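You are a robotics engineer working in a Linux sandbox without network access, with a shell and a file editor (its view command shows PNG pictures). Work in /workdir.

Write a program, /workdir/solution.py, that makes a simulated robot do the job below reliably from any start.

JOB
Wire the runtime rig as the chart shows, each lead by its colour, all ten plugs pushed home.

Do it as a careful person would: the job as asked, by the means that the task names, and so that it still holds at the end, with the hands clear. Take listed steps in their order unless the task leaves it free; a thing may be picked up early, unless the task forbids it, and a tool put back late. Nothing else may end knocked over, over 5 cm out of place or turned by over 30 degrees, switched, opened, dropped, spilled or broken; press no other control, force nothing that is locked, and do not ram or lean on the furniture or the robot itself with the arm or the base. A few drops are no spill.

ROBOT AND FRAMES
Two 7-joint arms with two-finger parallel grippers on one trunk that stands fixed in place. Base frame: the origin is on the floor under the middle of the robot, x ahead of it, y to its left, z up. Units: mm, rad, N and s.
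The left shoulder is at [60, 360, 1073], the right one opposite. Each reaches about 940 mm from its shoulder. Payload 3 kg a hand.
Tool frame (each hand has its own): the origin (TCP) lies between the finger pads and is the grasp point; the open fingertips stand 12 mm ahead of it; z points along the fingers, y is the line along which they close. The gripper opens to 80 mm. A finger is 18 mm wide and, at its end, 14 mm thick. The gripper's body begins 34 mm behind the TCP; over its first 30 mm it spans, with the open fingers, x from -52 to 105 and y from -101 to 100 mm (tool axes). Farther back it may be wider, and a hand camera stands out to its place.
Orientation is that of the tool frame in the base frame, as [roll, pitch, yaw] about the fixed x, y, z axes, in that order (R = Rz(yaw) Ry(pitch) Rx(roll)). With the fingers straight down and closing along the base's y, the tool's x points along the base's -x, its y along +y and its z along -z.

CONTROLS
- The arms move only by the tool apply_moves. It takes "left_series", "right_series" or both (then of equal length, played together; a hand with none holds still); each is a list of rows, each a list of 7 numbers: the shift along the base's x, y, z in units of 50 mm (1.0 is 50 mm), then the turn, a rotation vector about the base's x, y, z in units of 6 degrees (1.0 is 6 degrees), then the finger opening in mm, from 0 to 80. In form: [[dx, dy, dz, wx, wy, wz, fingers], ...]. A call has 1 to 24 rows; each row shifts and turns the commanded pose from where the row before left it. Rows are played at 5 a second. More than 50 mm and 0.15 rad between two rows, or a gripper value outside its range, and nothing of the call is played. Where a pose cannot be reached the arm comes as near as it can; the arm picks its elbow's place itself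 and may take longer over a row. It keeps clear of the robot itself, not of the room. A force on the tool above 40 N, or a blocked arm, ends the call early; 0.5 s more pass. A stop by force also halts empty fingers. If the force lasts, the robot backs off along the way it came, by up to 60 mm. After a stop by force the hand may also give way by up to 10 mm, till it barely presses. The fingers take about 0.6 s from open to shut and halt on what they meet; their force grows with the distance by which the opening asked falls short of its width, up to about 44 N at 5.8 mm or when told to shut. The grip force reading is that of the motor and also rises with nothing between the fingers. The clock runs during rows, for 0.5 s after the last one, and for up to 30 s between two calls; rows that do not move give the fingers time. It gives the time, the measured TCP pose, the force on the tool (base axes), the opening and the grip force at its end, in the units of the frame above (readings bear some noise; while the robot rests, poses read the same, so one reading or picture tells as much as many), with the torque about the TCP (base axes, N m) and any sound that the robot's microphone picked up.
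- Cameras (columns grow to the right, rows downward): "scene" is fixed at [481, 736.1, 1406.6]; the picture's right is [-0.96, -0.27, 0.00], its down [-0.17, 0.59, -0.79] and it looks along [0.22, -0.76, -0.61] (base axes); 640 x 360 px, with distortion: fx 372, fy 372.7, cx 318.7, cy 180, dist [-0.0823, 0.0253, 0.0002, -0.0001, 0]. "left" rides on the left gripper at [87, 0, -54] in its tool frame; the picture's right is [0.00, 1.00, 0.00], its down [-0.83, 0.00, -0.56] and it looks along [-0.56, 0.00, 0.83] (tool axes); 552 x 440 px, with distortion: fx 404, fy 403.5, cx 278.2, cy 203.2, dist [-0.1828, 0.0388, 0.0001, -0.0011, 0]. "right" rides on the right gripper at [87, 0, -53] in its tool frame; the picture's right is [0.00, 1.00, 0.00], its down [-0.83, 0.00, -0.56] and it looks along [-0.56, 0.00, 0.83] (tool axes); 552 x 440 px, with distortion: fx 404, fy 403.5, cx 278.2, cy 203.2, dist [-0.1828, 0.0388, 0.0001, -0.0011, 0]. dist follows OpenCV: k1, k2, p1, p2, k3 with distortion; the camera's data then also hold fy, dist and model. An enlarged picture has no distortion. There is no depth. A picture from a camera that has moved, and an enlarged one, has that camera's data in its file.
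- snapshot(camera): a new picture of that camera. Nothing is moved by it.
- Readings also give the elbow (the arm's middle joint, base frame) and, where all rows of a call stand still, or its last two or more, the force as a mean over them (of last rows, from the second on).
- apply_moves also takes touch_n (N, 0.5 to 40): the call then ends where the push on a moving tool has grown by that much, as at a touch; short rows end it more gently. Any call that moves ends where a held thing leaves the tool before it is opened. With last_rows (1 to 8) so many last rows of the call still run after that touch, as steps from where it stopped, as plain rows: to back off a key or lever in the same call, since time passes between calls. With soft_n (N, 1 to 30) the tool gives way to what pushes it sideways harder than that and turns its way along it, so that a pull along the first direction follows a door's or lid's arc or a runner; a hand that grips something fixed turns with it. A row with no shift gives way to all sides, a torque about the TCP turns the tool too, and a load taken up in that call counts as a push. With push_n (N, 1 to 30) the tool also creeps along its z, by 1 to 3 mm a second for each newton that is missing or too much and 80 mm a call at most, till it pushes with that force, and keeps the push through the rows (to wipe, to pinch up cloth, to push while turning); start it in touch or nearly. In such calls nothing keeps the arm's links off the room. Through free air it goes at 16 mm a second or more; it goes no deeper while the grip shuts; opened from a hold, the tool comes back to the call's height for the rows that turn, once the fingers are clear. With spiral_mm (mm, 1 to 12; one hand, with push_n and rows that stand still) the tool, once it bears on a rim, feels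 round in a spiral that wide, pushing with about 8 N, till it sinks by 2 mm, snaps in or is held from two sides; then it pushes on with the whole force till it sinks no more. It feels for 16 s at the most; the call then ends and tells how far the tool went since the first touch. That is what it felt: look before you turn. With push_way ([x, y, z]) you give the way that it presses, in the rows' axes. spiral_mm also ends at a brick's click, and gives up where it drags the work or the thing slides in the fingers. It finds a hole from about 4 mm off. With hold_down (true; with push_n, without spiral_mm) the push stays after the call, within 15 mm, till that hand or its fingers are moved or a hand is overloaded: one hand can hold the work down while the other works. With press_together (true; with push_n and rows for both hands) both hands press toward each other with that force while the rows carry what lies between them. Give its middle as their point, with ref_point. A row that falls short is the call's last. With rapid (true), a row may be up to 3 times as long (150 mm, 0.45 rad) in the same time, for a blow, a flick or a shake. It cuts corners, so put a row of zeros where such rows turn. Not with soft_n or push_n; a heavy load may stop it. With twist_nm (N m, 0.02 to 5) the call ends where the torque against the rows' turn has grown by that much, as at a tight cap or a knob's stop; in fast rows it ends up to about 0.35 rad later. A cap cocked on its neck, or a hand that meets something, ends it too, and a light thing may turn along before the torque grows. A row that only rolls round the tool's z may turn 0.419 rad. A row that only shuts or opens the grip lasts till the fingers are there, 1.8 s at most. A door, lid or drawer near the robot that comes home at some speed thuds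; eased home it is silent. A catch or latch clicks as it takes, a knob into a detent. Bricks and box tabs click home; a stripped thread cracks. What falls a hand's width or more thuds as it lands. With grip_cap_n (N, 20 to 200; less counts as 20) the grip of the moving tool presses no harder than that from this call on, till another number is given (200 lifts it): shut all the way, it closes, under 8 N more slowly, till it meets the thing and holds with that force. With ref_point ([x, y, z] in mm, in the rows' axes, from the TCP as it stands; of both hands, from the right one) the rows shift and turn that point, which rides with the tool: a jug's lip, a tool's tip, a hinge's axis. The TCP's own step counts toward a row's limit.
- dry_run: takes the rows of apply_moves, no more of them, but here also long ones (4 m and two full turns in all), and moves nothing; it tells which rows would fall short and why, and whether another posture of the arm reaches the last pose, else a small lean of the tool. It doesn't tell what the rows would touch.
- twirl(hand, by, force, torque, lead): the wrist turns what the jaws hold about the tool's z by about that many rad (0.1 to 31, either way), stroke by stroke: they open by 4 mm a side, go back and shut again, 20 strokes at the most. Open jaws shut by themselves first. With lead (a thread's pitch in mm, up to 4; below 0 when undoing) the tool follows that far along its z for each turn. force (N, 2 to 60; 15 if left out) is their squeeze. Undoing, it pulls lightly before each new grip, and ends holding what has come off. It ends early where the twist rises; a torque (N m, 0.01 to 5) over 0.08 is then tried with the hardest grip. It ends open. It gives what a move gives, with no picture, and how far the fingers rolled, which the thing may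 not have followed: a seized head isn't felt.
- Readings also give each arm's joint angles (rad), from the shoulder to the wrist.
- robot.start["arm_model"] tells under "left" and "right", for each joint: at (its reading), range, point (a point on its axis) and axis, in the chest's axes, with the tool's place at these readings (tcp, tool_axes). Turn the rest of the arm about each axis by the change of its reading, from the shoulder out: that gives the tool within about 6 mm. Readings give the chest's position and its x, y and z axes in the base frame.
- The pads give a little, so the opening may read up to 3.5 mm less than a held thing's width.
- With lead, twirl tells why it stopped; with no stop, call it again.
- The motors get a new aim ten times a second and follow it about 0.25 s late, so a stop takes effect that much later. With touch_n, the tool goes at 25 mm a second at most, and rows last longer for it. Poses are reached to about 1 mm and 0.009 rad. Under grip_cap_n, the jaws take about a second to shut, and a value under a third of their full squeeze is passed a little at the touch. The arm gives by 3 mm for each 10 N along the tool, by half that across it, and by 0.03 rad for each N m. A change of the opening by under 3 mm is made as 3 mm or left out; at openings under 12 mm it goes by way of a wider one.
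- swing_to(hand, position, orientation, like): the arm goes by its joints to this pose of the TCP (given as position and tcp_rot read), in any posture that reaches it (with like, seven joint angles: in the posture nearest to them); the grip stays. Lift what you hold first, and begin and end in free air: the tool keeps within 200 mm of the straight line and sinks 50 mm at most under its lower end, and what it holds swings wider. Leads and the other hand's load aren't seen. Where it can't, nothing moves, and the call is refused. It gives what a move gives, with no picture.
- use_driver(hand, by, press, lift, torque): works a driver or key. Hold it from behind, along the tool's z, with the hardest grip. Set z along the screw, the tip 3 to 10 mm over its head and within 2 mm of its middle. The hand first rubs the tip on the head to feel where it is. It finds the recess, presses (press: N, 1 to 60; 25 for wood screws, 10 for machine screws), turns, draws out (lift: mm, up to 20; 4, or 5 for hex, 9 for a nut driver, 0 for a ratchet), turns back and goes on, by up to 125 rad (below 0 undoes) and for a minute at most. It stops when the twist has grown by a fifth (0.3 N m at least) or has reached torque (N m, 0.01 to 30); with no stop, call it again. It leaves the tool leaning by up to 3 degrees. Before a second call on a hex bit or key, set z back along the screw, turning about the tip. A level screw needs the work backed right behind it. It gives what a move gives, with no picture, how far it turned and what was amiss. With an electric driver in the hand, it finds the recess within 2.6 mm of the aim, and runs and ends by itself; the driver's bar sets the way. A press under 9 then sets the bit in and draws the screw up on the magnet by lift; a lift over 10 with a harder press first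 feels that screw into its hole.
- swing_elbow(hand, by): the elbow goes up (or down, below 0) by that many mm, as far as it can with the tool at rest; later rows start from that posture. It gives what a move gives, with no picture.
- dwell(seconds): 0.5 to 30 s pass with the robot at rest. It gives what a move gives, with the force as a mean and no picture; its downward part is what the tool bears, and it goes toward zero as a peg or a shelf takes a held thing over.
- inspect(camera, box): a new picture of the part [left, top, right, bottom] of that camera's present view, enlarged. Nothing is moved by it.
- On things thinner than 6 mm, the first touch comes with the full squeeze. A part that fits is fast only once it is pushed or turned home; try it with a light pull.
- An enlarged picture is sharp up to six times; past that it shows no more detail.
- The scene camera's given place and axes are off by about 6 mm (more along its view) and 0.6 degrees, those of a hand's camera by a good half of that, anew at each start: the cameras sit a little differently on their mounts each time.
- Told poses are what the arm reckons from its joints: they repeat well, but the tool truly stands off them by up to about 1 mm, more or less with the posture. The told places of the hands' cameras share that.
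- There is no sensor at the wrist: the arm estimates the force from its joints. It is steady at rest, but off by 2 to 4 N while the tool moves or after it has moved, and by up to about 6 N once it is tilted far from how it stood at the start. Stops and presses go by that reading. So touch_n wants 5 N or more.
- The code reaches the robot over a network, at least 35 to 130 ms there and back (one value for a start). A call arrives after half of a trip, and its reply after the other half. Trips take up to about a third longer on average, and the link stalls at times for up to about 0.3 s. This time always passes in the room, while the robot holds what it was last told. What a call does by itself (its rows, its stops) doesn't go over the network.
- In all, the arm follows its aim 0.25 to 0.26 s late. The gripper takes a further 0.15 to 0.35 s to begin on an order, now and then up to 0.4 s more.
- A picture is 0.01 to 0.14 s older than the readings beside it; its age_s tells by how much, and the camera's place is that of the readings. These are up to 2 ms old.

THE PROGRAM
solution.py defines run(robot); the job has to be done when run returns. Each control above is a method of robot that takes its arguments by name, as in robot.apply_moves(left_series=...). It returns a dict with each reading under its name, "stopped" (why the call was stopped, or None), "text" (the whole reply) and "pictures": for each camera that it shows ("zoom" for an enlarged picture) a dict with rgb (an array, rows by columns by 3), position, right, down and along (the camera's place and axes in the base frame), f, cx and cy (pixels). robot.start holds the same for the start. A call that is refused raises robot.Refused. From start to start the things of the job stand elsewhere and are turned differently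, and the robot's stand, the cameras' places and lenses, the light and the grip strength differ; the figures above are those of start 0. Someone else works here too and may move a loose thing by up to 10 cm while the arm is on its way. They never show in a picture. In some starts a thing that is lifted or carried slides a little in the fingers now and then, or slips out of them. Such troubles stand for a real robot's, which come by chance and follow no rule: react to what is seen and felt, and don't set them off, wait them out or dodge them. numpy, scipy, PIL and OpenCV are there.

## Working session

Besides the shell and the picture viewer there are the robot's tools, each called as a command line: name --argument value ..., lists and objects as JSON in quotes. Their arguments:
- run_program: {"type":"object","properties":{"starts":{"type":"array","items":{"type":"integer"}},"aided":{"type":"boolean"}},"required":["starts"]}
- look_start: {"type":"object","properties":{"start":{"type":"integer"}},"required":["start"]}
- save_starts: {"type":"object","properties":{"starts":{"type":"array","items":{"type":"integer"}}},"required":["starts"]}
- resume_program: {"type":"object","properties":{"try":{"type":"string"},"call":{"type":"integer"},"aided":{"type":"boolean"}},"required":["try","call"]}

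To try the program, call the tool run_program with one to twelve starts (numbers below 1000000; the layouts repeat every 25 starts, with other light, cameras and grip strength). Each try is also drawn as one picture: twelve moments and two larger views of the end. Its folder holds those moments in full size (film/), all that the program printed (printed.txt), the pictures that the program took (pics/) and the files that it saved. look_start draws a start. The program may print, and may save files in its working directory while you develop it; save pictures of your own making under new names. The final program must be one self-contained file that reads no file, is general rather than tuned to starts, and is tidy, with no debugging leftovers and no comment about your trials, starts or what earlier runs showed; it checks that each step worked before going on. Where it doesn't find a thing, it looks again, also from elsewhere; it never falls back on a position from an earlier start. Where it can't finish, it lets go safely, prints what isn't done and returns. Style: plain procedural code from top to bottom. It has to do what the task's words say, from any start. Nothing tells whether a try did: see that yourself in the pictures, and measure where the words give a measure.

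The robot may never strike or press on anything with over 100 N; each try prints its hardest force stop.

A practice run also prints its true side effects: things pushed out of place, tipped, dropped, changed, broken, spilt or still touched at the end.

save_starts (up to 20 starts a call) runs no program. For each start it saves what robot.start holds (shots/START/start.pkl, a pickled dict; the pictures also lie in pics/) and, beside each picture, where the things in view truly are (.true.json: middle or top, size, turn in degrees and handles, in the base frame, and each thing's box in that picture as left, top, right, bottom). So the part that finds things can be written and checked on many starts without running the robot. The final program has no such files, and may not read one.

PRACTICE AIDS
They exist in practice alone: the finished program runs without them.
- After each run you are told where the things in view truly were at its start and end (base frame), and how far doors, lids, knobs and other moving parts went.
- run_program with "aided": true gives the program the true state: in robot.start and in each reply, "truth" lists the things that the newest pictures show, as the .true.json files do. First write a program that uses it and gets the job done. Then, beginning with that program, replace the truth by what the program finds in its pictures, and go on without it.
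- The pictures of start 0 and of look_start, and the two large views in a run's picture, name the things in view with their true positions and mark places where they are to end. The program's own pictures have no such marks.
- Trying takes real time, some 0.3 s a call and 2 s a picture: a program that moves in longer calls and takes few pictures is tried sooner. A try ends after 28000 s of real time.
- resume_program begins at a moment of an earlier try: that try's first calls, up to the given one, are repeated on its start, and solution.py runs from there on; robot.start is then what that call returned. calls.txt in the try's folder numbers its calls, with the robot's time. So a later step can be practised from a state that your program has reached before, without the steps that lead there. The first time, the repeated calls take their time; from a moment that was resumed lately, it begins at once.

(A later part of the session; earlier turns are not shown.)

```bash
cd /workdir && cat src/f_grip*
```

```text
# ---------------------------------------------------------------- taking a plug
# A grip has a hand, the plug's pose, the fingers' tilt, how far behind the plug's shoulder the TCP lies
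# (back), the hand's turn against the plug (skew), the opening on the way down and a cost.
# A grip on the cable reckons with the pose that the plug would have if the cable ran straight.

def grip_height(tilt):
    """The TCP's height at which the fingertips just clear the bench."""
    return TABLE_Z + 1.2 + 12 * np.cos(tilt) + 9 * np.sin(tilt)


def half_turn(grip):
    """Pi for a grip with the hand the other way round, so that the pin points at its back; else 0."""
    return np.pi * (abs(grip["skew"]) > 2)


def grasp_pose(pose, grip):
    place = np.r_[pose[:2], grip_height(grip["tilt"]) + grip.get("rise", 0)] + heading(pose[2]) * (BODY / 2 - grip["back"])
    return place, grip_axes(pose[2] + grip["skew"], grip["tilt"])


def expected_shoulder(colour, grip):
    """Where the held plug's shoulder should lie from the TCP: ahead, to the left, up."""
    return np.array([grip["back"], 0, TABLE_Z + PLUGS[colour][0] + 0.2 - grip.get("height", grip_height(grip["tilt"]))])


def home_pose(point, yaw, grip, shoulder):
    """The tool's pose that puts the held plug's shoulder on a socket."""
    frame = turn(UP, yaw) @ turn([1, 0, 0], grip["roll"])
    return point - frame @ shoulder, grip_axes(yaw, grip["tilt"], grip["roll"])


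def hand_gap(cell, pos, rot, opening, rises=(0,)):
    points = pos + hand_points(opening) @ rot.T
    return clearance(cell, np.vstack([points + UP * rise for rise in rises]))


def covered_area(plug, points, colours=WIRING):
    """How many of these points, a square millimetre each, show leads of these colours, the plug itself apart."""
    bench = plug["bench"]
    local = (points - np.r_[plug["pose"][:2], 0]) @ turn(UP, plug["pose"][2])
    _, pin_radius, pin = PLUGS[plug["colour"]]
    inside = np.maximum(plug_outline(plug["colour"], local[..., 0], local[..., 1]),
                        np.minimum(pin_radius - abs(local[..., 1]), BODY / 2 + pin - abs(local[..., 0])))
    tail = 0.35 * np.maximum(-local[..., 0] - BODY / 2 - 6, 0)
    area = np.zeros(points.shape[:-1])
    for colour in colours:
        margin = 3.0 if colour in ("black", "white") else 1.5 if colour == plug["colour"] else -np.inf
        own = inside + tail * (colour == plug["colour"]) > -margin
        area += map_values(bench, bench["leads"][colour], points) * ~own
    return area


def clutter(plug, grip):
    """The area of other things where the fingertips come down and, counting more, between them."""
    reach, half = 5 if grip["tilt"] > 0.2 else 10, grip["opening"] / 2
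    along, across = np.arange(-reach, reach + 1.0), np.arange(-half - 15, half + 15.5)
    place = np.r_[grasp_pose(plug["pose"], grip)[0][:2], plug["pose"][2] + grip["skew"]]
    area = covered_area(plug, plug_grid(place, along + 2 * (grip["tilt"] > 0.2), across))
    return float(area.sum(axis=1) @ np.where(abs(across) < half, 1.6, 1.0))


def overhang(cell, plug, grip, across):
    """The area of plugged leads under the fingers' whole length, for each of these places across them."""
    place = np.r_[grasp_pose(plug["pose"], grip)[0][:2], plug["pose"][2] + grip["skew"]]
    along = np.arange(-10 - 25 * np.tan(grip["tilt"]), 10)
    return covered_area(plug, plug_grid(place, along, across), set(cell["plugged"].values())).sum(axis=1)


def overhung(cell, plug, grip):
    """Whether a plugged lead may hang where the open fingers would catch it."""
    return overhang(cell, plug, grip, np.arange(-grip["opening"] / 2 - 2, grip["opening"] / 2 + 2)).sum() > 20


def leans_back(cell, yaw, tilt):
    """Whether a hand turned and tilted like this has its wrist on the robot's side of the instruments."""
    return tilt == 0 or abs(wrap(yaw - rig_yaw(cell))) < 1.6


def grasp_options(cell, plug, tilt, back, skews):
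    """The ways to take a plug with this tilt and at this place along it, with their costs."""
    options = []
    for skew in np.radians(skews):
        if not leans_back(cell, plug["pose"][2] + skew, tilt):
            continue
        slant = abs(np.arctan(np.tan(skew)))
        width = 2 * PLUGS[plug["colour"]][0]
        least = (width + 18 * np.sin(slant)) / np.cos(slant) + 6.5
        for more in (0, 6, 15):
            grip = dict(pose=plug["pose"], tilt=tilt, back=back, skew=skew, opening=least + more,
                        thickness=(width - 3 if back < BODY else 0.5, width + 0.5))
            pos, rot = grasp_pose(plug["pose"], grip)
            gap = hand_gap(cell, pos, rot, grip["opening"], (0, 20))
            if gap > 4 and not (back > BODY + BOOT and overhung(cell, plug, grip)):
                cost = 8 * slant + 0.05 * abs(more - 6) + 0.4 * max(0, 12 - gap) + 0.08 * clutter(plug, grip)
                options.append(dict(grip, cost=cost + 5 * misses_at(cell, pos, 9)))
    return options


def with_hands(options, hands, y):
    """The options for each of these hands, the cheapest first; the far hand costs more."""
    far = {"left": max(0, -y) / 40, "right": max(0, y) / 40}
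    return sorted((dict(option, hand=hand, cost=option["cost"] + far[hand]) for option in options for hand in hands),
                  key=lambda option: option["cost"])


def can_grasp(cell, hand, pos, rot, *onward):
    """Whether the arm can come down to a pose from above, and go on from there by these shifts."""
    return reachable(cell, hand, rot, pos + UP * HOVER, pos, *[pos + shift for shift in onward])


def best_roll(cell, colour, socket, tilt, back):
    """The hand's roll about the plug that keeps it off its neighbours at a socket: (cost, roll)."""
    point, yaw = socket_place(cell, socket), cell["boxes"][socket[0]][2]
    fits = []
    for roll in np.radians((0, 7, -7, 14, -14)):
        grip = dict(tilt=tilt, back=back, roll=roll)
        gap = hand_gap(cell, *home_pose(point, yaw, grip, expected_shoulder(colour, grip)), 20)
        fits.append((6 * abs(roll) + max(0, 5 - gap) + 99 * (gap < 1.5), roll))
    return min(fits)


def plan_grip(cell, plug, socket, hands=HANDS):
    """The best grip that both takes the plug from the bench and fits at the socket, or None."""
    point, yaw = socket_place(cell, socket), cell["boxes"][socket[0]][2]
    options = []
    for tilt, back in [(t, b) for t in np.radians((44, 38, 32)) for b in (23, 26, 20)]:
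        cost, roll = best_roll(cell, plug["colour"], socket, tilt, back)
        cost += 8 * (TILT - tilt) + 0.15 * abs(back - 23)
        if cost < 50:
            options += [dict(grip, roll=roll, cost=grip["cost"] + cost)
                        for grip in grasp_options(cell, plug, tilt, back, (0, 10, -10, 20, -20, 32, -32))]
    refused = set()
    for grip in with_hands(options, hands, (point[1] + plug["pose"][1]) / 2):
        hand, key = grip["hand"], (grip["hand"], grip["tilt"], grip["skew"])
        if key not in refused and key[:2] not in refused:
            home, rot = home_pose(point, yaw, grip, expected_shoulder(plug["colour"], grip))
            before = home - heading(yaw) * (PLUGS[plug["colour"]][2] + STAND_OFF)
            if not reachable(cell, hand, rot, np.r_[before[:2], CARRY_Z], before, home):
                refused.add(key[:2])
            elif can_grasp(cell, hand, *grasp_pose(plug["pose"], grip)):
                return grip
            refused.add(key)
    return None


def in_lane(cell, pose, sockets):
    """Whether a plug lies where the plug and the cable in one of these sockets hang over it."""
    for socket in sockets:
        grasp = np.r_[pose[:2], SOCKET_Z] - heading(pose[2]) * 8
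        depth, aside, _ = (socket_place(cell, socket) - grasp) @ turn(UP, cell["boxes"][socket[0]][2])
        if depth < LANE[0] and abs(aside) < LANE[1]:
            return True
    return False


def depth_of(cell, place):
    """How far a place lies in front of the nearest instrument."""
    pose = min(cell["boxes"].values(), key=lambda box: abs(box[1] - place[1]))
    return (pose[:2] - place[:2]) @ heading(pose[2])[:2]


def rest_cost(cell, plug, pose):
    """How ill a place suits a plug that is to be taken from there again."""
    foreign = [socket for colour, pair in WIRING.items() for socket in pair
               if colour != plug["colour"] or socket in cell["plugged"]]
    grid = plug_grid(pose, np.arange(-25.0, 30), np.arange(-28.0, 29))
    area = covered_area(plug, grid).sum() + 0.2 * map_values(plug["bench"], plug["bench"]["doubt"], grid).sum()
    return 0.01 * area + 2 * sum(in_lane(cell, pose + (0, off, 0), foreign) for off in (-6, 0, 6))


def cable_allows(cell, colour, pos, spare=0.0):
    """Whether a lead reaches from its plugged end, if any, to pos with some length to spare."""
    anchors = [socket_place(cell, socket) - heading(rig_yaw(cell)) * (BODY + BOOT)
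               for socket in WIRING[colour] if socket in cell["plugged"]]
    return all(np.linalg.norm(pos - anchor) + spare < CABLE_REACH for anchor in anchors)


def free_spots(cell, plug, socket):
    """Places on the way to its socket to lay a plug down, the freest first: (cost, x, y)."""
    yaw, point = rig_yaw(cell), socket_place(cell, socket)
    spots = []
    for depth, aside in [(d, a) for d in (70, 90, 110, 135) for a in range(-200, 201, 8)]:
        place = point + turn(UP, yaw) @ (-depth, aside, 0)
        way = np.linalg.norm(place[:2] - plug["pose"][:2])
        if way > 12 and cable_allows(cell, plug["colour"], place, 20) \
                and cell["boxes"]["logger"][1] - 110 < place[1] < cell["boxes"]["supply"][1] + 95:
            cost = rest_cost(cell, plug, np.r_[place[:2], yaw]) + 0.008 * abs(aside) + 0.025 * way + (depth > LANE[0])
            spots.append((cost, *place[:2]))
    return sorted(spots)


def plan_shift(cell, plug, spots, hands=HANDS):
    """A grip that only takes a plug to a free spot and turns it toward the instruments, or None."""
    skews = [skew + flip for skew in (0, 20, -20, 40, -40) for flip in (0, 180)]
    options = [dict(grip, cost=grip["cost"] + 0.08 * abs(back - 15) + 0.5 * half_turn(grip))
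               for back in (15, 4, 26, 36) for tilt in np.radians((44, 22, 0))
               for grip in grasp_options(cell, plug, tilt, back, skews)]
    aims = sorted((cost + 5 * abs(off), x, y, rig_yaw(cell) + off) for cost, x, y in spots
                  for off in np.radians((0, 30, -30, 60, -60, 90, -90)))[:400]
    best, tested = None, set()
    for grip in with_hands(options, hands, plug["pose"][1]):
        hand, key = grip["hand"], (grip["hand"], grip["tilt"], grip["skew"])
        if key in tested or not aims or (best is not None and grip["cost"] + aims[0][0] > best["cost"]):
            continue
        tested.add(key)
        if not can_grasp(cell, hand, *grasp_pose(plug["pose"], grip)):
            continue
        for cost, *aim in [aim for aim in aims if leans_back(cell, aim[3] + half_turn(grip), grip["tilt"])][:20]:
            if best is not None and grip["cost"] + cost >= best["cost"]:
                break
            pos, rot = grasp_pose(np.array(aim), dict(grip, skew=half_turn(grip)))
            if hand_gap(cell, pos, rot, OPENING, (0, 20)) > 6 and can_grasp(cell, hand, pos, rot):
                best = dict(grip, cost=grip["cost"] + cost, aim=(pos, rot), spots=spots)
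    return best


def tug_options(cell, plug):
    """Grips on the cable behind a plug, each with a pull that draws the plug along the cable's course."""
    course, options = cable_course(plug), []
    others = set(cell["plugged"].values()) - {plug["colour"]}
    for count in range(4, len(course) + 1, 3):
        place, back = course[count - 1], BODY + BOOT + 5 * count
        straight = dict(plug, pose=place + heading(place[2]) * (back - BODY / 2))
        grips = [grip for tilt in np.radians((44, 22, 0))
                 for grip in grasp_options(cell, straight, tilt, back, (0, 20, -20, 40, -40, 180, 160, 200))]
        grips = sorted(grips, key=lambda grip: grip["cost"] + 3 * grip["tilt"])[:12]
        for yaw, length in [(place[2] + bend, length) for bend in (0, 0.5, -0.5) for length in (45, 70, 100)]:
            path = course[:count] + [np.r_[place[:2], yaw] - heading(yaw) * step for step in range(5, length, 5)]
            end, pull = path[(length - 30) // 5], -heading(yaw) * length
            depth, askew = depth_of(cell, end), abs(wrap(end[2] - rig_yaw(cell)))
            swept = covered_area(plug, plug_grid(np.r_[place[:2], yaw], np.arange(-length - 15.0, 0), np.arange(-16.0, 17)), others)
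            cost = 2 + 0.02 * (back + length) + 0.15 * max(0, 80 - depth, depth - 170) + 4 * max(0, askew - 0.5) \
                + rest_cost(cell, plug, end) + 0.02 * swept.sum()
            if cable_allows(cell, plug["colour"], np.r_[place[:2], TABLE_Z] + pull, 5 * count):
                options += [dict(grip, pull=pull, cost=grip["cost"] + 3 * grip["tilt"] + cost) for grip in grips]
    return options


def rake_options(cell, plug):
    """Places behind a plug that lies crosswise near an instrument, from which shut fingers can rake it out."""
    options = []
    for yaw, tilt in [(rig_yaw(cell) + turned, tilt) for turned in (0, 0.3, -0.3) for tilt in np.radians((44, 33, 22))]:
        crosswise = abs(np.sin(plug["pose"][2] - yaw))
        if crosswise < 0.6 or depth_of(cell, plug["pose"]) > 110:
            continue
        for back, rise, ahead in ((36, 0, 12), (26, 0, 15), (15, 0, 15), (50, 0, 10), (26, 6, 7), (15, 6, 7), (22, 8, 2)):
            place = plug["pose"] + heading(plug["pose"][2]) * (BODY / 2 - back)
            pose = np.r_[(place + heading(yaw) * (ahead + 14 * np.sqrt(1 - crosswise ** 2)) / crosswise)[:2], yaw]
            grip = dict(pose=pose, tilt=tilt, back=BODY / 2, skew=0.0, rise=rise, opening=0.0, thickness=(-1, 1))
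            pos, rot = grasp_pose(pose, grip)
            if hand_gap(cell, pos, rot, 0, (0, 20, 40)) > 2.5:
                area = covered_area(plug, plug_grid(pose, np.arange(-8.0, 13), np.arange(-16.0, 17))).sum()
                cost = 7 + 0.08 * (area + abs(back - 30)) + 0.3 * rise + 3 * (abs(yaw - rig_yaw(cell)) + TILT - tilt)
                options.append(dict(grip, pull=-heading(yaw) * 65, cost=cost + 5 * misses_at(cell, pos, 5)))
    return options


def plan_drag(cell, plug):
    """A grip that tugs or rakes a plug along the bench to a better place, or None."""
    refused = set()
    for grip in with_hands(tug_options(cell, plug) + rake_options(cell, plug), HANDS, plug["pose"][1]):
        key = (grip["hand"], grip["tilt"], round(grip["pose"][2] + grip["skew"], 1))
        pos, rot = grasp_pose(grip["pose"], grip)
        if key not in refused and hand_gap(cell, pos + grip["pull"], rot, 20, (0, 20)) > 4:
            if can_grasp(cell, grip["hand"], pos, rot, grip["pull"], grip["pull"] + UP * HOVER):
                return grip
            refused.add(key)
    return None


def holds(cell, grip):
    """Whether the fingers stand as far apart as the part of the plug that they were to take is thick."""
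    least, most = grip["thickness"]
    return least < cell["now"][grip["hand"] + "_gripper_width"] < most


def let_go(cell, hand):
    """Open the fingers and draw them back and up."""
    opening = max(cell["now"][hand + "_gripper_width"] + 9, 20)
    set_fingers(cell, hand, opening)
    pos, rot = cell["aim"][hand]
    glide(cell, hand, pos + UP * 35 - rot[:, 2] * 25, rot, opening)


def look_closely(cell, plug, grip):
    """Bring the hand over a plug and find the plug again from there; None if it is not there."""
    hand = grip["hand"]
    pos, rot = grasp_pose(plug["pose"], dict(grip, back=4 if half_turn(grip) else max(grip["back"], 23)))
    if not make_room(cell, hand):
        return None
    wide = [opening for opening in (76, 56, 40) if hand_gap(cell, pos + UP * HOVER, rot, opening) > 6]
    set_fingers(cell, hand, max(wide + [grip["opening"]]))
    if not travel(cell, hand, pos + UP * HOVER, rot):
        return None
    view = look(cell, hand)
    bench = bench_map(cell, view)
    found = find_plugs(bench, plug["colour"])
    keep("close", view=view, colour=plug["colour"], cell=cell)  #D
    log("close", show(found), "true", true_plugs(plug["colour"]))  #D
    for other in found:
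        if np.linalg.norm(other["pose"][:2] - plug["pose"][:2]) < 10 and abs(wrap(other["pose"][2] - plug["pose"][2])) < 0.3:
            return dict(other, bench=bench)
    return None


def side_step(cell, plug, grip):
    """The shift from a plug at which shut fingers come down clear of cables, or None."""
    pos, rot = grasp_pose(plug["pose"], grip)
    left, across = heading(plug["pose"][2] + grip["skew"] + np.pi / 2), np.arange(-75.0, 76)
    areas = overhang(cell, plug, grip, across)
    steps = [(areas[abs(across - 1.15 * step) < 19].sum() + 0.3 * abs(step), step) for step in range(-44, 45, 4)
             if hand_gap(cell, pos + left * step + UP * 13, rot, 0, (0, 20, 40)) > 3]
    log("SWEEP", sorted(steps)[:3])  #D
    return left * min(steps)[1] if steps else None


def close_on(cell, plug, grip):
    """Lower the fingers round a plug, sweeping off any cable above it, and shut them; tells whether they got down."""
    hand, opening = grip["hand"], grip["opening"]
    pos, rot = grasp_pose(plug["pose"], grip)
    here, axes = tool_pose(cell, hand)
    if np.linalg.norm(pos + UP * HOVER - here) > 25 or Rotation.from_matrix(rot @ axes.T).magnitude() > 0.1 \
            or not can_follow(cell, hand, joints(cell, hand), rot, here, pos + UP * HOVER, pos):
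        set_fingers(cell, hand, opening)
        if not make_room(cell, hand) or not travel(cell, hand, pos + UP * HOVER, rot):
            return False
    aside = side_step(cell, plug, grip) if overhung(cell, plug, grip) else None
    if aside is None:
        glide(cell, hand, pos + UP * (HOVER - 5), rot, opening, rest=3)
        near = glide(cell, hand, pos + UP * 16, rot, opening, stride=12)
    else:
        glide(cell, hand, pos + aside + UP * (HOVER - 5), rot, 2, rest=4)
        near = glide(cell, hand, pos + aside + UP * 13, rot, 2, stride=5, touch_n=14) \
            and glide(cell, hand, pos + UP * 13, rot, 2, stride=5, touch_n=14)
        set_fingers(cell, hand, opening)
        keep("swept", view=look(cell, hand))  #D
    if not near:
        log("not near", tool_pose(cell, hand)[0] - pos, cell["now"][hand + "_force"], cell["now"]["stopped"])  #D
        return False
    glide(cell, hand, pos, rot, opening, stride=5, touch_n=14)
    log("down", tool_pose(cell, hand)[0] - pos, cell["now"][hand + "_force"], bool(cell["now"]["stopped"]))  #D
    if tool_pose(cell, hand)[0][2] > pos[2] + 4.5:
        return False
    glide(cell, hand, pos, rot, opening)
    set_fingers(cell, hand, 0)
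    grip["height"] = tool_pose(cell, hand)[0][2]
    log("shut", cell["now"][hand + "_gripper_width"], cell["now"][hand + "_force"], round(grip["height"] - pos[2], 1))  #D
    return True


def lift(cell, hand, height):
    pos, rot = cell["aim"][hand]
    return glide(cell, hand, np.r_[pos[:2], height], rot, 0, stride=15)


def held_axes(rot, grip):
    """A held plug's axes: along its pin, to its left and up."""
    return rot @ grip_axes(0, grip["tilt"]).T @ turn(UP, half_turn(grip))


def snagged(view, colour, grip):
    """Whether another lead's cable lies across the held plug's body or pin."""
    pos, rot = view["tool"]
    frame, step = held_axes(rot, grip), 0.5
    shoulder = pos + frame @ (expected_shoulder(colour, grip) + UP * 2)
    along, across = np.arange(4 - BODY, PLUGS[colour][2], step), np.arange(-4.5, 4.6, step)
    patch, seen = sample(view, plane_grid(shoulder, frame[:, 0], frame[:, 1], along, across))
    around = sample(view, plane_grid(shoulder, frame[:, 0], frame[:, 1], np.arange(0.0, 20), np.arange(-22.0, 23)))[0]
    tint = np.log((patch + 2) / (np.median(around, axis=(0, 1)) + 2))
    hue = cv2.GaussianBlur(tint - tint.mean(-1, keepdims=True), (0, 0), 1.0)
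    gaps = {name: np.linalg.norm(hue - np.subtract(TINTS[name], np.mean(TINTS[name])).round(1), axis=-1) for name in WIRING}
    foreign = seen & (along < -4) & (np.min(list(gaps.values()), axis=0) < gaps[colour] - 0.2)
    area = step ** 2 * cv2.morphologyEx(foreign.astype(np.uint8), cv2.MORPH_OPEN, np.ones((4, 4))).sum()
    shares, spans = tint_shares(tint), []
    for other in set(WIRING) - {colour}:
        mask = cv2.morphologyEx((seen & (along > -6) & (shares[other] > 0.5)).astype(np.uint8), cv2.MORPH_OPEN, np.ones((3, 3)))
        spans += list(cv2.connectedComponentsWithStats(mask)[2][1:, cv2.CC_STAT_HEIGHT])
    log("foreign", area, spans)  #D
    return area > 10 or len(across) in spans


def covered_length(plug, grip):
    """How far a gripped plug has to be drawn back to come out from under the cables that cross it."""
    place = np.r_[grasp_pose(plug["pose"], grip)[0][:2], plug["pose"][2] + grip["skew"] - half_turn(grip)]
    along = np.arange(8.0, grip["back"] + PLUGS[plug["colour"]][2] + 6)
    areas = covered_area(plug, plug_grid(place, along, np.arange(-9.0, 10))).sum(axis=0)
    return float(np.sum(np.cumsum(areas) > 10))


def draw_back(cell, grip, length):
    """Slide the held plug backward along the bench."""
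    hand = grip["hand"]
    pos, rot = cell["aim"][hand]
    goal = pos - held_axes(rot, grip)[:, 0] * (length + 6) + UP
    if length > 0 and hand_gap(cell, goal, rot, 20) > 3 and can_follow(cell, hand, joints(cell, hand), rot, pos, goal):
        log("DRAW", length)  #D
        glide(cell, hand, goal, rot, 0, stride=5, touch_n=10)


def take(cell, plug, grip, height):
    """Grip a plug and raise it; where that fails or snags a cable, leave it lying."""
    hand = grip["hand"]
    if not close_on(cell, plug, grip) or not holds(cell, grip):
        let_go(cell, hand)
        return False
    draw_back(cell, grip, covered_length(plug, grip))
    lifted = lift(cell, hand, height) and holds(cell, grip)
    keep("lifted", view=look(cell, hand), colour=plug["colour"], grip=grip)  #D
    if lifted and not snagged(look(cell, hand), plug["colour"], grip):
        return True
    lay_down(cell, grip, 20 * lifted)
    return False


def held_points(grip):
    """Points along a held plug, in the tool frame."""
    return np.array([(grip["back"] + ahead, 0, -14) for ahead in range(-18, 15, 8)]) @ held_axes(np.eye(3), grip).T


def lay_down(cell, grip, retreat=0):
    """Lower the held plug to the bench, draw it back by retreat and let it go."""
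    hand = grip["hand"]
    pos, rot = cell["aim"][hand]
    low = np.r_[pos[:2], grip_height(grip["tilt"]) + 1.5]
    if cell["now"][hand + "_gripper_width"] > 0.5:
        if pos[2] > low[2] + 20:
            glide(cell, hand, low + UP * 16, rot, 0, stride=12)
        glide(cell, hand, low, rot, 0, stride=5, touch_n=8)
        draw_back(cell, grip, retreat)
    let_go(cell, hand)
```

```bash
cd /workdir && cat src/d_plug* src/e_survey*
```

```text
# ---------------------------------------------------------------- loose plugs
# A plug's pose is (x, y, yaw): the middle of its body and the way its pin points.

def hidden(cell, view, points):
    """Which points the fingers, the instruments or the plugs in them hide from a hand's camera."""
    blocks = [(origin, axes, np.array(low) - 1.5, np.array(high) + 1.5) for origin, axes, low, high in solids(cell)]
    half = view["opening"] / 2
    for side in (-1, 1):
        blocks += [(*view["tool"], (-10, side * (half + inner), near), (10, side * (half + outer), far))
                   for inner, outer, near, far in ((-1, 16, -7, 13), (2, 25, -17, -7), (6, 34, -28, -17))]
    covered = np.zeros(points.shape[:-1], bool)
    for origin, axes, low, high in blocks:
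        start, rays = (view["origin"] - origin) @ axes, (points - view["origin"]) @ axes + 1e-9
        crossings = (low - start) / rays, (high - start) / rays
        enter, leave = np.minimum(*crossings).max(axis=-1), np.maximum(*crossings).min(axis=-1)
        covered |= np.maximum(enter, 0) < np.minimum(leave, 1)
    return covered


def tint_shares(tint):
    """How much each pixel looks like each of the tints."""
    weights = {}
    for name, typical in TINTS.items():
        off = tint - np.array(typical, np.float32)
        brighter = off.mean(-1)
        colourful = np.ptp(typical) > 0.5
        distance = ((off - brighter[..., None]) ** 2).sum(-1) + (0.3 if colourful else 1.5) * brighter ** 2
        weights[name] = np.exp(-np.minimum(distance / 0.04, 60))
    total = sum(weights.values())
    return {name: weight / total for name, weight in weights.items()}


def bench_map(cell, view):
    """The bench from above, a cell a millimetre: how much each cell looks like each tint.

    Under "leads" white and black count only at crisp edges, which patches of light and shadow lack.
    """
    height = view["origin"][2] - TABLE_Z
    steps = np.arange(-int(0.85 * height), int(0.85 * height) + 1)
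    corner = np.r_[view["origin"][:2].round() + steps[0], TABLE_Z + 6]
    grid = plane_grid(corner, heading(0), heading(np.pi / 2), steps - steps[0], steps - steps[0])
    colours, seen = sample(view, grid)
    seen[seen] = ~hidden(cell, view, grid[seen])
    crisp = cv2.dilate(cv2.morphologyEx(np.log(colours.mean(-1) + 2), cv2.MORPH_GRADIENT, np.ones((3, 3))), np.ones((3, 3)))
    greyish = seen & (colours[..., 0] < 1.4 * colours[..., 2])
    usual = np.median(colours[greyish], axis=0) if greyish.any() else np.full(3, 128.0)
    colours[~seen] = usual
    near, wide = [cv2.medianBlur(colours.astype(np.uint8), size) + 2.0 for size in (45, 91)]
    tint = np.log((colours + 2) / np.where(near.mean(-1, keepdims=True) > 0.8 * wide.mean(-1, keepdims=True), near, 0.8 * wide))
    unusual = np.log(wide / (usual + 2))
    beyond = cv2.dilate(((np.ptp(unusual, axis=-1) > 0.25) | (unusual.mean(-1) < -0.6)).astype(np.uint8), np.ones((9, 9)))
    layers = {name: (share * seen).astype(np.float32) for name, share in tint_shares(tint).items()}
    layers["black"] *= np.clip(tint.mean(-1) / TINTS["black"][0], 0, 1)
    leads = dict(layers, white=layers["white"] * np.clip(crisp / 0.1 - 1.4, 0, 1),
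                 black=layers["black"] * np.clip(crisp / 0.2 - 1.6, 0, 1))
    return dict(layers, leads=leads, corner=corner[:2], doubt=np.where(seen, 0.12 * beyond, 0.7).astype(np.float32))


def map_values(bench, layer, points):
    cells = (points[..., :2] - bench["corner"]).astype(np.float32)
    return cv2.remap(layer, cells[..., 0], cells[..., 1], cv2.INTER_LINEAR)


def plug_outline(colour, along, across):
    """How far inside a plug's outline these places lie, reckoned from the middle of its body."""
    behind = -BODY / 2 - along
    body = np.minimum(BODY / 2 - abs(along), PLUGS[colour][0] - abs(across))
    tail = np.minimum(np.interp(behind, (0, BOOT), (3.7, 2.2)) - abs(across), BODY / 2 - along)
    return np.maximum(body, tail)


def plug_weights(colour, along, across):
    """Weights that sum a tint's layer to 1 over a plug, and to less over anything longer or thinner."""
    depth = plug_outline(colour, along, across)
    weights = np.clip(2 * depth, -1, 1) * (depth > -4) * (along > -BODY / 2 - BOOT - 8)
    weights *= np.where((abs(along) > BODY / 2) & (depth < 0) & (abs(across) > 2), 2.5, 1.0)
    weights *= np.where((abs(across) < 2) & (depth > 0), 0.5, 1.0)
    return (weights / weights[weights > 0].sum()).astype(np.float32)


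def plug_grid(pose, along, across):
    return plane_grid(np.r_[pose[:2], 0], heading(pose[2]), heading(pose[2] + np.pi / 2), along, across)


def distinct(plugs):
    """The plugs, the clearest first, without those that repeat a clearer one."""
    kept = []
    for plug in sorted(plugs, key=lambda found: -found["likeness"]):
        if all(np.linalg.norm(plug["pose"][:2] - other["pose"][:2]) > 9 for other in kept):
            kept.append(plug)
    return kept


def find_plugs(bench, colour):
    """Poses of the loose plugs of a colour, the clearest first."""
    others = sum(bench[name] for name in WIRING if name not in (colour, "black"))
    cables = cv2.morphologyEx(others, cv2.MORPH_TOPHAT, cv2.getStructuringElement(cv2.MORPH_ELLIPSE, (9, 9)))
    layers = bench[colour] + 0.7 * cables, np.maximum(bench[colour], bench["doubt"])
    coarse = [cv2.blur(layer, (3, 3))[::2, ::2] for layer in layers]
    x, y = np.meshgrid(np.arange(-38.0, 39), np.arange(-38.0, 39))
    yaws, scores = np.radians(np.arange(0, 360, 12)), []
    for yaw in yaws:
        weights = plug_weights(colour, x * np.cos(yaw) + y * np.sin(yaw), y * np.cos(yaw) - x * np.sin(yaw))
        weights = 4 * cv2.blur(weights, (2, 2))[::2, ::2]
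        scores.append(cv2.filter2D(coarse[0], -1, weights.clip(0)) + cv2.filter2D(coarse[1], -1, weights.clip(None, 0)))
    best, best_yaw = np.max(scores, axis=0), yaws[np.argmax(scores, axis=0)]
    along, across = np.arange(-36, 20, 0.5), np.arange(-10, 10.1, 0.5)
    weights = plug_weights(colour, *np.meshgrid(along, across))

    def unlikeness(trial):
        points = plug_grid(trial * [1, 1, 0.05], along, across)
        return -(weights * np.where(weights > 0, *[map_values(bench, layer, points) for layer in layers])).sum()

    plugs = []
    for _ in range(5):
        row, column = np.unravel_index(np.argmax(best), best.shape)
        if best[row, column] < 0.65 * PLUG_LIKENESS:
            break
        cv2.circle(best, (int(column), int(row)), 6, 0, -1)
        starts = [np.r_[bench["corner"] + (2 * column, 2 * row), (best_yaw[row, column] + flip) / 0.05]
                  for flip in (0, np.pi)]
        fits = [minimize(unlikeness, first, method="Nelder-Mead",
                         options=dict(initial_simplex=first + np.eye(4, 3), xatol=0.1, fatol=1e-3)) for first in starts]
        fit, reverse = sorted(fits, key=lambda found: found.fun)
        if -fit.fun > PLUG_LIKENESS and reverse.fun - fit.fun > 0.08:
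            plugs.append(dict(colour=colour, pose=np.r_[fit.x[:2], wrap(fit.x[2] * 0.05)], likeness=-fit.fun))
    return distinct(plugs)


def cable_course(plug):
    """Poses along the cable behind a plug, 5 mm apart, each turned toward the plug."""
    layer = cv2.GaussianBlur(plug["bench"]["leads"][plug["colour"]], (0, 0), 1.0)
    yaw = plug["pose"][2]
    place = plug["pose"][:2] - heading(yaw)[:2] * (BODY / 2 + BOOT)
    bends, course, covered = np.radians(np.arange(-36, 37, 3)), [], 0
    while len(course) < 28 and covered < 4:
        ways = np.stack([np.cos(yaw + bends), np.sin(yaw + bends)], axis=1)
        support = map_values(plug["bench"], layer, place - ways[:, None] * np.arange(2.0, 13)[:, None]).mean(axis=1)
        best = np.argmax(support - 0.1 * abs(bends))
        covered = covered + 1 if support[best] < 0.25 else 0
        place, yaw = place - 5 * ways[best], yaw + bends[best]
        course.append(np.r_[place, yaw])
    return course[:len(course) - covered]


# ---------------------------------------------------------------- survey

def overview(cell, hand, y, nearer=0.0):
    """Bring a hand high over the bench at y and take a picture."""
    face = min(cell["boxes"].values(), key=lambda pose: abs(pose[1] - y))
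    place = np.array([face[0] - 210 + nearer, max(y, cell["wall"] + 230), 950])
    if make_room(cell, hand) and travel(cell, hand, place, grip_axes(0.1 if hand == "left" else -0.1)):
        return look(cell, hand)
    return None


def survey(cell):
    """Find the four instruments, and from their sockets how the hands' cameras really sit."""
    views = []
    for hand, names in HANDS.items():
        side = 1 if hand == "left" else -1
        axes = turn([0, 1, 0], -0.25) @ np.diag([-1.0, 1.0, -1.0])
        for x, y in ((500, 190), (560, 270), (560, 130), (460, 300), (620, 200)):
            missing = [name for name in names if name not in cell["boxes"]]
            if missing and glide(cell, hand, np.array([x, side * y - 25.0, 1030]), axes, 80, stride=40):
                views.append(look(cell, hand))
                cell["boxes"].update(find_faces(views[-1], missing))
    if len(cell["boxes"]) < len(BOXES):
        return False
    cell["wall"] = np.mean([pose[1] for pose in cell["boxes"].values()]) - WALL_FROM_RIG
    for hand in ("right", "left"):
        views += [overview(cell, hand, cell["boxes"][name][1], nearer=25) for name in HANDS[hand]]
    views = [view for view in views if view is not None]
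    for reach in (18, 6):
        sightings = [dict(view=view, name=name, label=label, pixel=project(view, point)) for view in views
                     for name in BOXES for label, point in sight_sockets(cell, view, name, reach).items()]
        if len(sightings) < 12:
            return False
        misfit = calibrate(cell, sightings)
        views = [corrected(view, cell["fix"][view["hand"]]) for view in views]
    log("calibrated", len(sightings), round(misfit.max(), 2), {n: p * [1, 1, 57.3] for n, p in cell["boxes"].items()})  #D
    for view in views[-4:]:
        bench = bench_map(cell, view)
        for colour in WIRING:
            if colour not in cell["last_seen"] and bench[colour].sum() > 1500:
                plugs = [plug for plug in find_plugs(bench, colour) if plug["likeness"] > CLEAR_LIKENESS]
                if len(plugs) == 2:
                    cell["last_seen"][colour] = np.mean([plug["pose"][1] for plug in plugs])
    return np.median(misfit) < 1.5


def open_sockets(cell, colour):
    return [socket for socket in WIRING[colour] if socket not in cell["plugged"]]


def socket_place(cell, socket):
    return socket_point(cell["boxes"][socket[0]], *socket)


def nearer_hand(y):
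    return "left" if y > 0 else "right"


def check_box(cell, view, name):
    """See that an instrument stands where it did, and search the picture for it if it does not."""
    middle = face_frame(cell["boxes"][name])[0] + UP * 75
    unplugged = any((name, label) not in cell["plugged"] for label in BOXES[name]["sockets"])
    if unplugged and not follow_box(cell, view, name) and shows(view, middle):
        log("BOX SEARCH", name, true_box(name))  #D
        cell["boxes"].update(find_faces(view, [name]))
        follow_box(cell, view, name)


def rig_yaw(cell):
    return float(np.median([pose[2] for pose in cell["boxes"].values()]))


def back_up(cell, name):
    """Ease an instrument back with two fingertips until the riser behind it holds it."""
    pose, yaw = cell["boxes"][name], rig_yaw(cell)
    hand, way, rot, opening = nearer_hand(pose[1]), heading(yaw), grip_axes(yaw), 60.0
    touch = face_frame(pose)[0] + UP * 62 - way * (15 + (opening / 2 + 14) * abs(np.tan(pose[2] - yaw)))
    if not make_room(cell, hand):
        return
    set_fingers(cell, hand, opening)
    if not travel(cell, hand, touch - way * 25, rot) or not glide(cell, hand, touch - way * 2, rot, opening, stride=6):
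        return
    idle, force, slide = np.array(cell["now"][hand + "_force"]), 0.0, 0.0
    while force < 18 and slide < BOX_SLIDE and not cell["now"]["stopped"]:
        glide(cell, hand, cell["aim"][hand][0] + way * 1.6, rot, opening)
        force = (idle - cell["now"][hand + "_force"]) @ way
        slide = (tool_pose(cell, hand)[0] - face_frame(pose)[0]) @ way + 15
        log(f"   back {slide:.1f} F {force:.1f}")  #D
    glide(cell, hand, cell["aim"][hand][0] - way * 30, rot, opening, stride=10)
    cell["boxes"][name] = np.r_[pose[:2] + way[:2] * max(slide, 0), yaw if slide > -2 else pose[2]]
    view = overview(cell, hand, pose[1], nearer=25)
    if view is not None:
        check_box(cell, view, name)
    log("BACKED", name, cell["boxes"][name] * [1, 1, 57.3], true_box(name))  #D


def steady_boxes(cell):
    """Back up the light instruments that stand out of line, as they would slide and turn under a plug."""
    def depth(name):
        return cell["boxes"][name][:2] @ heading(rig_yaw(cell))[:2]

    for name in sorted(("driver", "sphere", "logger"), key=depth):
        if depth(name) < max(map(depth, BOXES)) - 4:
            back_up(cell, name)


def misses_at(cell, place, reach):
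    """How often a grasp within reach of this place has failed."""
    return sum(np.linalg.norm(miss - place[:2]) < reach for miss in cell["misses"])


def seek(cell, colour):
    """Look for a lead's loose plugs: where they were seen last, then along the whole bench."""
    wanted = len(open_sockets(cell, colour))
    first = cell["last_seen"].get(colour, np.mean([socket_place(cell, socket)[1] for socket in WIRING[colour]]))
    right_end, left_end = cell["boxes"]["logger"][1] - 60, cell["boxes"]["supply"][1] + 90
    stands = ((0, 10), (90, 60), (-90, 60), (0, -70), (0, 110), (250, 0), (-250, 0), (420, 0), (-420, 0))
    plugs = []
    for count, (shift, nearer) in enumerate(stands):
        y = float(np.clip(first + shift, right_end, left_end))
        view = overview(cell, nearer_hand(y), y, nearer)
        if view is None:
            continue
        for name, _ in open_sockets(cell, colour):
            check_box(cell, view, name)
        bench = bench_map(cell, view)
        found = [dict(plug, bench=bench, likeness=plug["likeness"] - 0.04 * misses_at(cell, plug["pose"], 16))
                 for plug in find_plugs(bench, colour)]
        plugs = distinct(plugs + found)[:wanted]
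        keep("seek", view=view, colour=colour, cell=cell)  #D
        log("seek", colour, round(y), show(found), "true", true_plugs(colour))  #D
        clear = sum(plug["likeness"] > CLEAR_LIKENESS for plug in plugs)
        if clear == wanted or (clear and count >= 2) or (plugs and count >= 4):
            break
    return plugs
```

```bash
cd /workdir && cat src/g_insert* src/a_kin*; cat foot/dev.py
```

```text
# ---------------------------------------------------------------- plugging in

def edge(profile, places, low, high):
    """Where between low and high a line of colours changes most."""
    smooth = cv2.GaussianBlur(profile[None], (0, 0), 1.0)[0]
    change = np.linalg.norm(np.gradient(smooth, axis=0), axis=1) * ((places > low) & (places < high))
    return np.interp(peak(change[None])[1], np.arange(len(places)), places)


def measure_shoulder(cell, view, colour, grip):
    """Where the held plug's shoulder lies from the TCP: at the height of the grasp, and by its apparent width."""
    radius, pin_radius, _ = PLUGS[colour]
    pos, rot = view["tool"]
    frame = rot @ grip_axes(0, grip["tilt"]).T
    base = pos + frame[:, 2] * expected_shoulder(colour, grip)[2]
    zoom = look(cell, grip["hand"], (view, corners(base, frame, (8, 42), (-16, 16), (0,))))
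    along, across = np.arange(10, 38, 0.05), np.arange(-10, 10, 0.05)
    patch = sample(zoom, plane_grid(base, frame[:, 1], frame[:, 0], across, along))[0]
    strips = (abs(across) > pin_radius + 0.9) & (abs(across) < radius - 0.9)
    ahead = edge(patch[:, strips].mean(axis=1), along, 12, 36)
    profile = patch[(along > max(ahead - 6, 16.5)) & (along < max(ahead - 0.8, 17))].mean(axis=0)
    right, left = edge(profile, across, -radius - 2, -radius + 1.5), edge(profile, across, radius - 1.5, radius + 2)
    apparent = base + frame[:, 0] * ahead + frame[:, 1] * (left + right) / 2
    scaled = zoom["origin"] + (apparent - zoom["origin"]) * 2.003 * radius / (left - right)
    log("shoulder", (apparent - pos) @ frame, (scaled - pos) @ frame, "true", [np.r_[(np.r_[p[:3]] + heading(np.radians(p[3])) * (21 - PLUGS[colour][2] / 2) - pos) @ frame, p[3] - np.degrees(np.arctan2(frame[1, 0], frame[0, 0])), p[4] - 90] for p in true_plugs(colour, True) if np.linalg.norm(p[:3] - pos) < 35])  #D
    keep("hand", view=zoom, colour=colour, grip=grip)  #D
    return (apparent - pos) @ frame, (scaled - pos) @ frame


def push_home(cell, hand, mouth, way, deepest, entered):
    """Push in short steps until the plug snaps in; gives that, and how far past the socket's mouth the hand got.

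    A plug jams when it is pushed askew. So the hand gives way to side loads on a plug that it brings to the socket,
    and holds its line behind one that has entered already.
    """
    idle, start = np.array(cell["now"][hand + "_force"]), tool_pose(cell, hand)[0]
    search, steer, force = not entered, np.zeros(3), 0.0
    for _ in range(45):
        pos, rot = cell["aim"][hand]
        glide(cell, hand, pos + way * (2.0 if force < 22 else 1.4) + steer, rot, 0)
        at, load = tool_pose(cell, hand)[0], cell["now"][hand + "_force"] - idle
        depth, force = (at - mouth) @ way, -load @ way
        aside, drift = load + force * way, at - start - (at - start) @ way * way
        steer = -0.6 * drift if entered else 0.15 * (aside - aside.clip(-4, 4))
        log(f"   push {depth:.1f} F {force:.1f}", load, tool_pose(cell, hand)[0] - mouth, "snap" in cell["now"]["text"], bool(cell["now"]["stopped"]))  #D
        on_rim = search and force > (7 if depth < -1.2 else 12) and depth < 0.8
        if on_rim:
            cell["now"] = cell["robot"].apply_moves(**{hand + "_series": [[0] * 7] * 2}, push_n=10, spiral_mm=6,
                                                    push_way=list(way))
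            cell["aim"][hand] = tool_pose(cell, hand)
            search, steer, depth = False, np.zeros(3), (tool_pose(cell, hand)[0] - mouth) @ way
            log("   spiral", tool_pose(cell, hand)[0] - mouth, str(cell["now"]["stopped"])[30:110])  #D
        stuck = depth < 1.5 if on_rim else cell["now"]["stopped"] or force > 35
        if "snap" in cell["now"]["text"] or stuck or depth > deepest:
            break
    return "snap" in cell["now"]["text"], depth


def rear_end(cell, view, socket):
    """The middle of the rear end of a plug's body at its socket, or None if the picture shows no plug there."""
    colour, yaw, step = cell["plugged"][socket], cell["boxes"][socket[0]][2], 0.25
    point, frame = socket_place(cell, socket), turn(UP, yaw)
    along, across = np.arange(-60, -2, step), np.arange(-15, 15, step)
    patch = sample(view, plane_grid(point, frame[:, 0], frame[:, 1], along, across))[0]
    inside = plug_outline(colour, *np.meshgrid(np.arange(-26, -5, step), np.arange(-9, 9, step)))
    template = np.exp(np.clip(inside + 0.5, 0, 1)[..., None] * TINTS[colour]).astype(np.float32)
    row, column, score = peak(likeness(patch, template))
    aside, rough = row * step - 6, along[int(column)] + 11
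    flanks = abs(abs(across - aside) - PLUGS[colour][0] + 1.1) < 0.6
    ahead = edge(patch[flanks].mean(axis=0), along, rough - 4, rough + 9)
    log("seated", socket, round(score, 2), round(-BODY - ahead, 1), round(aside, 1))  #D
    return point + frame @ (ahead, aside, 0) if score > SEATED_LIKENESS else None


def press_home(cell, socket, hand):
    """Take a plug that sticks in its socket by the boot, and push its body home from behind."""
    yaw, point = cell["boxes"][socket[0]][2], socket_place(cell, socket)
    way, rot = heading(yaw), grip_axes(yaw)
    log("PRESS", socket)  #D
    set_fingers(cell, hand, 50)
    if not make_room(cell, hand) or not travel(cell, hand, point - way * 50 + UP * 50, rot):
        return
    view = look(cell, hand)
    keep("press", view=view, cell=cell, socket=socket)  #D
    rear = rear_end(cell, view, socket)
    if rear is None:
        return
    pos = rear - way * 18 + UP * 2.4
    glide(cell, hand, pos + UP * 40, rot, 20, rest=3)
    if glide(cell, hand, pos, rot, 20, stride=5, touch_n=12):
        set_fingers(cell, hand, 0)
        log("boot", cell["now"][hand + "_gripper_width"], cell["now"][hand + "_force"])  #D
        if push_home(cell, hand, pos, way, 30, entered=True)[0]:
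            cell["stuck"].discard(socket)
        else:
            glide(cell, hand, tool_pose(cell, hand)[0], rot, 0)
    let_go(cell, hand)


def insert(cell, colour, socket, grip):
    """Carry the held plug to its socket and push it in; gives "home", "stuck" (part way), "snagged" or None."""
    hand, pin = grip["hand"], PLUGS[colour][2]
    name, label = socket
    shoulder = expected_shoulder(colour, grip)
    for attempt in range(3):
        yaw = cell["boxes"][name][2]
        home, rot = home_pose(socket_place(cell, socket), yaw, grip, shoulder)
        before = home - heading(yaw) * (pin + STAND_OFF)
        if attempt == 0 and not travel(cell, hand, np.r_[before[:2], CARRY_Z], rot, held_points(grip)):
            return None
        if not glide(cell, hand, before, rot, 0, stride=15) or not holds(cell, grip):
            log("LOST", cell["now"][hand + "_gripper_width"], cell["now"]["stopped"])  #D
            return None
        view = look(cell, hand)
        keep("socket", view=view, socket=socket, cell=cell, grip=grip, colour=colour)  #D
        if snagged(view, colour, grip):
            log("SNAGGED")  #D
            return "snagged"
        shoulder = measure_shoulder(cell, view, colour, grip)[attempt % 2]
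        point = follow_box(cell, view, name).get(label)
        log("socket", socket, point, cell["boxes"][name] * [1, 1, 57.3], true_box(name), "force", cell["now"][hand + "_force"])  #D
        if point is None or shoulder[0] < 17.5:
            return None
        way = heading(cell["boxes"][name][2])
        home, rot = home_pose(point, cell["boxes"][name][2], grip, shoulder)
        mouth = home - way * pin
        glide(cell, hand, mouth - way * 5, rot, 0, stride=12)
        glide(cell, hand, 2 * (mouth - way * 5) - tool_pose(cell, hand)[0], rot, 0)
        snapped, depth = push_home(cell, hand, mouth, way, pin + min(shoulder[0] - 17, 6), entered=False)
        if snapped or depth > 3:
            return "home" if snapped else "stuck"
        log("NO ENTRY")  #D
        glide(cell, hand, tool_pose(cell, hand)[0] - way * (depth + 10), rot, 0, stride=8)
    return None


def review(cell, name):
    """Look at an instrument's plugs and see to those that are not home; tells whether all of them were."""
    pose = cell["boxes"][name]
    y, way = pose[1], heading(pose[2])
    view = overview(cell, nearer_hand(y), y, nearer=100)
    if view is None:
        return False
    keep("final", view=view, cell=cell, name=name)  #D
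    follow_lettering(cell, view, name)
    rears = {socket: rear_end(cell, view, socket) for socket in cell["plugged"] if socket[0] == name}
    missing = [socket for socket, rear in rears.items() if rear is None]
    loose = [socket for socket, rear in rears.items()
             if rear is not None and (socket in cell["stuck"] or (socket_place(cell, socket) - rear) @ way > BODY + 3)]
    view = overview(cell, nearer_hand(y), y) if missing else None
    if view is not None:
        log("MISSING", missing)  #D
        follow_lettering(cell, view, name)
        for socket in missing:
            if find_socket(view, cell["boxes"][name], *socket, 9) is not None:
                del cell["plugged"][socket]
                cell["stuck"].discard(socket)
    for socket in loose:
        press_home(cell, socket, nearer_hand(socket_place(cell, socket)[1]))
    return not missing and not loose


# ---------------------------------------------------------------- geometry and arm postures

def turn(axis, angle):
    x, y, z = axis
    k = np.array([[0, -z, y], [z, 0, -x], [-y, x, 0]])
    return np.eye(3) + np.sin(angle) * k + (1 - np.cos(angle)) * k @ k


def heading(yaw):
    return np.array([np.cos(yaw), np.sin(yaw), 0.0])


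def wrap(angle):
    return (angle + np.pi) % (2 * np.pi) - np.pi


def grip_axes(yaw, tilt=TILT, roll=0.0):
    """Tool axes with the fingers leaning forward by tilt and the camera on the far side."""
    return turn(UP, yaw) @ turn([1, 0, 0], roll) @ turn([0, 1, 0], -tilt) @ np.diag([1.0, -1.0, -1.0])


def arm_chain(cell, hand, q):
    """Tool position and axes, and the joints' points and axes, at the joint angles q."""
    model = cell["arms"][hand]
    rot, shift = np.eye(3), cell["chest"].copy()
    points, axes = np.zeros((7, 3)), np.zeros((7, 3))
    for i in range(7):
        points[i] = rot @ model["point"][i] + shift
        axes[i] = rot @ model["axis"][i]
        rot = rot @ turn(model["axis"][i], q[i] - model["at"][i])
        shift = points[i] - rot @ model["point"][i]
    return rot @ model["tcp"] + shift, rot @ model["tool_axes"].T, points, axes


def wall_gaps(cell, points, axes):
    """For both ends of the elbow and for the wrist: the joint that it lies at, its middle and its gap to the wall."""
    balls = [(3, points[3] + end * ELBOW_LENGTH / 2 * axes[3], ELBOW_RADIUS) for end in (-1, 1)]
    balls += [(joint, points[joint], WRIST_RADIUS) for joint in (5, 6)]
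    return [(joint, middle, middle[1] - radius - cell["wall"]) for joint, middle, radius in balls]


def arm_state(cell, hand, q, pos, rot):
    """By how much a posture misses a tool pose, the tool's Jacobian, and the joints' points and axes."""
    at, axes_now, points, axes = arm_chain(cell, hand, q)
    miss = np.r_[(pos - at) / 300, Rotation.from_matrix(rot @ axes_now.T).as_rotvec()]
    return miss, np.vstack([np.cross(axes, at - points).T / 300, axes.T]), points, axes


def sound_posture(cell, hand, q, pos, rot):
    """Whether a posture reaches a pose and keeps off the joint limits and the wall."""
    low, high = cell["arms"][hand]["range"].T
    miss, _, points, axes = arm_state(cell, hand, q, pos, rot)
    return np.abs(miss).max() < 0.01 and np.minimum(q - low, high - q).min() > 0.1 \
        and min(gap for _, _, gap in wall_gaps(cell, points, axes)) > 0


def posture(cell, hand, pos, rot):
    """Joint angles for a tool pose that keep off the joint limits and the wall, or None."""
    low, high = cell["arms"][hand]["range"].T
    q = EASY_POSTURE.copy()
    for _ in range(60):
        miss, jacobian, points, axes = arm_state(cell, hand, q, pos, rot)
        under, over = np.exp(np.minimum((low - q) / 0.15, 1)), np.exp(np.minimum((q - high) / 0.15, 1))
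        slope = 0.02 * (q - EASY_POSTURE) + 2 * (over - under)
        curve = np.diag(0.05 + 2 * (under + over) / 0.15)
        for joint, middle, gap in wall_gaps(cell, points, axes):
            lever = np.zeros(7)
            lever[:joint] = np.cross(axes[:joint], middle - points[:joint])[:, 1] / 15
            weight = 0.3 * np.exp(min(-gap / 15, 1))
            slope -= weight * lever
            curve += weight * np.outer(lever, lever)
        step = np.linalg.solve(curve + 1e4 * jacobian.T @ jacobian, 1e4 * jacobian.T @ miss - slope)
        q += step * min(1.0, 0.25 / max(np.abs(step).max(), 1e-9))
        if np.abs(step).max() < 5e-3:
            break
    return q if sound_posture(cell, hand, q, pos, rot) else None


def can_follow(cell, hand, q, rot, *stops):
    """Whether the arm can go from a posture straight through these places.

    On straight lines it moves its joints as little as it can; near a singular posture that throws the elbow out.
    """
    for start, end in zip(stops, stops[1:]):
        for pos in np.linspace(start, end, int(np.linalg.norm(end - start) / 12) + 2)[1:]:
            miss, jacobian = arm_state(cell, hand, q, pos, rot)[:2]
            q = q + np.linalg.pinv(jacobian) @ miss
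            if np.linalg.svd(jacobian, compute_uv=False)[-1] < LEAST_DEXTERITY or not sound_posture(cell, hand, q, pos, rot):
                return False
    return True


def reachable(cell, hand, rot, *stops):
    """Whether the arm can swing to the first of these places and go straight on through the others."""
    q = posture(cell, hand, stops[0], rot)
    return q is not None and can_follow(cell, hand, q, rot, *stops)




# ---- development aids
import pickle as _pk, copy as _cp, os as _os
np.set_printoptions(precision=1, suppress=True, linewidth=250)
_D = dict(truth=[], kept=[], log=open("log.txt", "w"), calls=0, cells={}, trace=[])
def log(*a):
    print(f"[{_D['calls']}]", *[str(x).replace("array","").replace("np.float64","").replace("  "," ") for x in a], file=_D["log"], flush=True)
def show(x):
    if isinstance(x, list): return [np.r_[p["pose"] * [1, 1, 57.3], 100 * p["likeness"]].round(1).tolist() for p in x]
    return x and {k: v if isinstance(v, (str, tuple)) and k != "aim" else v[0].round().tolist() if k == "aim" else v[:2].round().tolist() if k == "pull" else round(float(v), 2) for k, v in x.items() if k not in ("pose", "thickness", "spots")}
def _slim(cell): return _cp.deepcopy({k: v for k, v in cell.items() if k not in ("robot", "now")})
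def keep(tag, **k):
    if k.get("view") is None: return
    if "cell" in k: k["cell"] = _slim(k["cell"])
    if "grip" in k: k["grip"] = {a: b for a, b in k["grip"].items() if a != "spots"}
    k["view"] = dict(k["view"], rgb=cv2.imencode(".png", k["view"]["rgb"])[1])
    _D["kept"].append(dict(k, tag=tag, truth=_D["truth"], call=_D["calls"]))
def checkpoint(cell): _D["cells"][_D["calls"]] = _slim(cell); log("-- checkpoint")
def restore(cell):
    if RESUME is None: return cell
    cells = _pk.load(open(f"/workdir/runs/{RESUME[0]}/cells.pkl", "rb")); _D["calls"] = RESUME[1]
    return dict(cell, **cells[RESUME[1]])
def true_plugs(colour, raw=False):
    T = [t for t in _D["truth"] if t["name"] == colour + " plug"]
    if raw:
        return [np.r_[t["centre"], (t["yaw"] + 270) % 360 - 180, t["tilt"]] for t in T]
    return [np.r_[np.array(t["centre"]) + heading(np.radians(t["yaw"] + 90)) * (6 - PLUGS[colour][2] / 2), (t["yaw"] + 270) % 360 - 180, t["tilt"] - 90].round().astype(int).tolist() for t in T]
def true_box(name):
    return [np.r_[(np.array(t["centre"]) - heading(np.radians(t["yaw"] + 90)) * t["size"][1] / 2)[:2], t["yaw"] + 90] for t in _D["truth"]
            if t["name"] == dict(supply="bench supply", driver="driver box", sphere="light sphere", logger="runtime logger")[name]]
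class _Spy:
    def __init__(s, r): s._r = r; s.start = r.start; s.Refused = r.Refused
    def __getattr__(s, n):
        def f(**k):
            r = getattr(s._r, n)(**k)
            _D["calls"] += 1
            _D["trace"].append(dict(call=_D["calls"], name=n, stopped=r.get("stopped"), **{k: r.get(k) for k in r if k.startswith(("left_", "right_")) or k == "time"}))
            if r.get("pictures"): _D["truth"] = r.get("truth") or []
            if r.get("stopped") and "touch_n" not in k and "spiral_mm" not in k: log("!! STOP", n, r["stopped"][:120])
            for l in r["text"].split("\n"):
                if l.startswith("heard") and l != "heard: snap": log("!!", l)
            return r
        return f
_run = run
def run(robot):
    try:
        _run(_Spy(robot))
    finally:
        _pk.dump(_D["kept"], open("kept.pkl", "wb")); _pk.dump(_D["cells"], open("cells.pkl", "wb")); _pk.dump(_D["trace"], open("trace.pkl", "wb"))
RESUME = None
```

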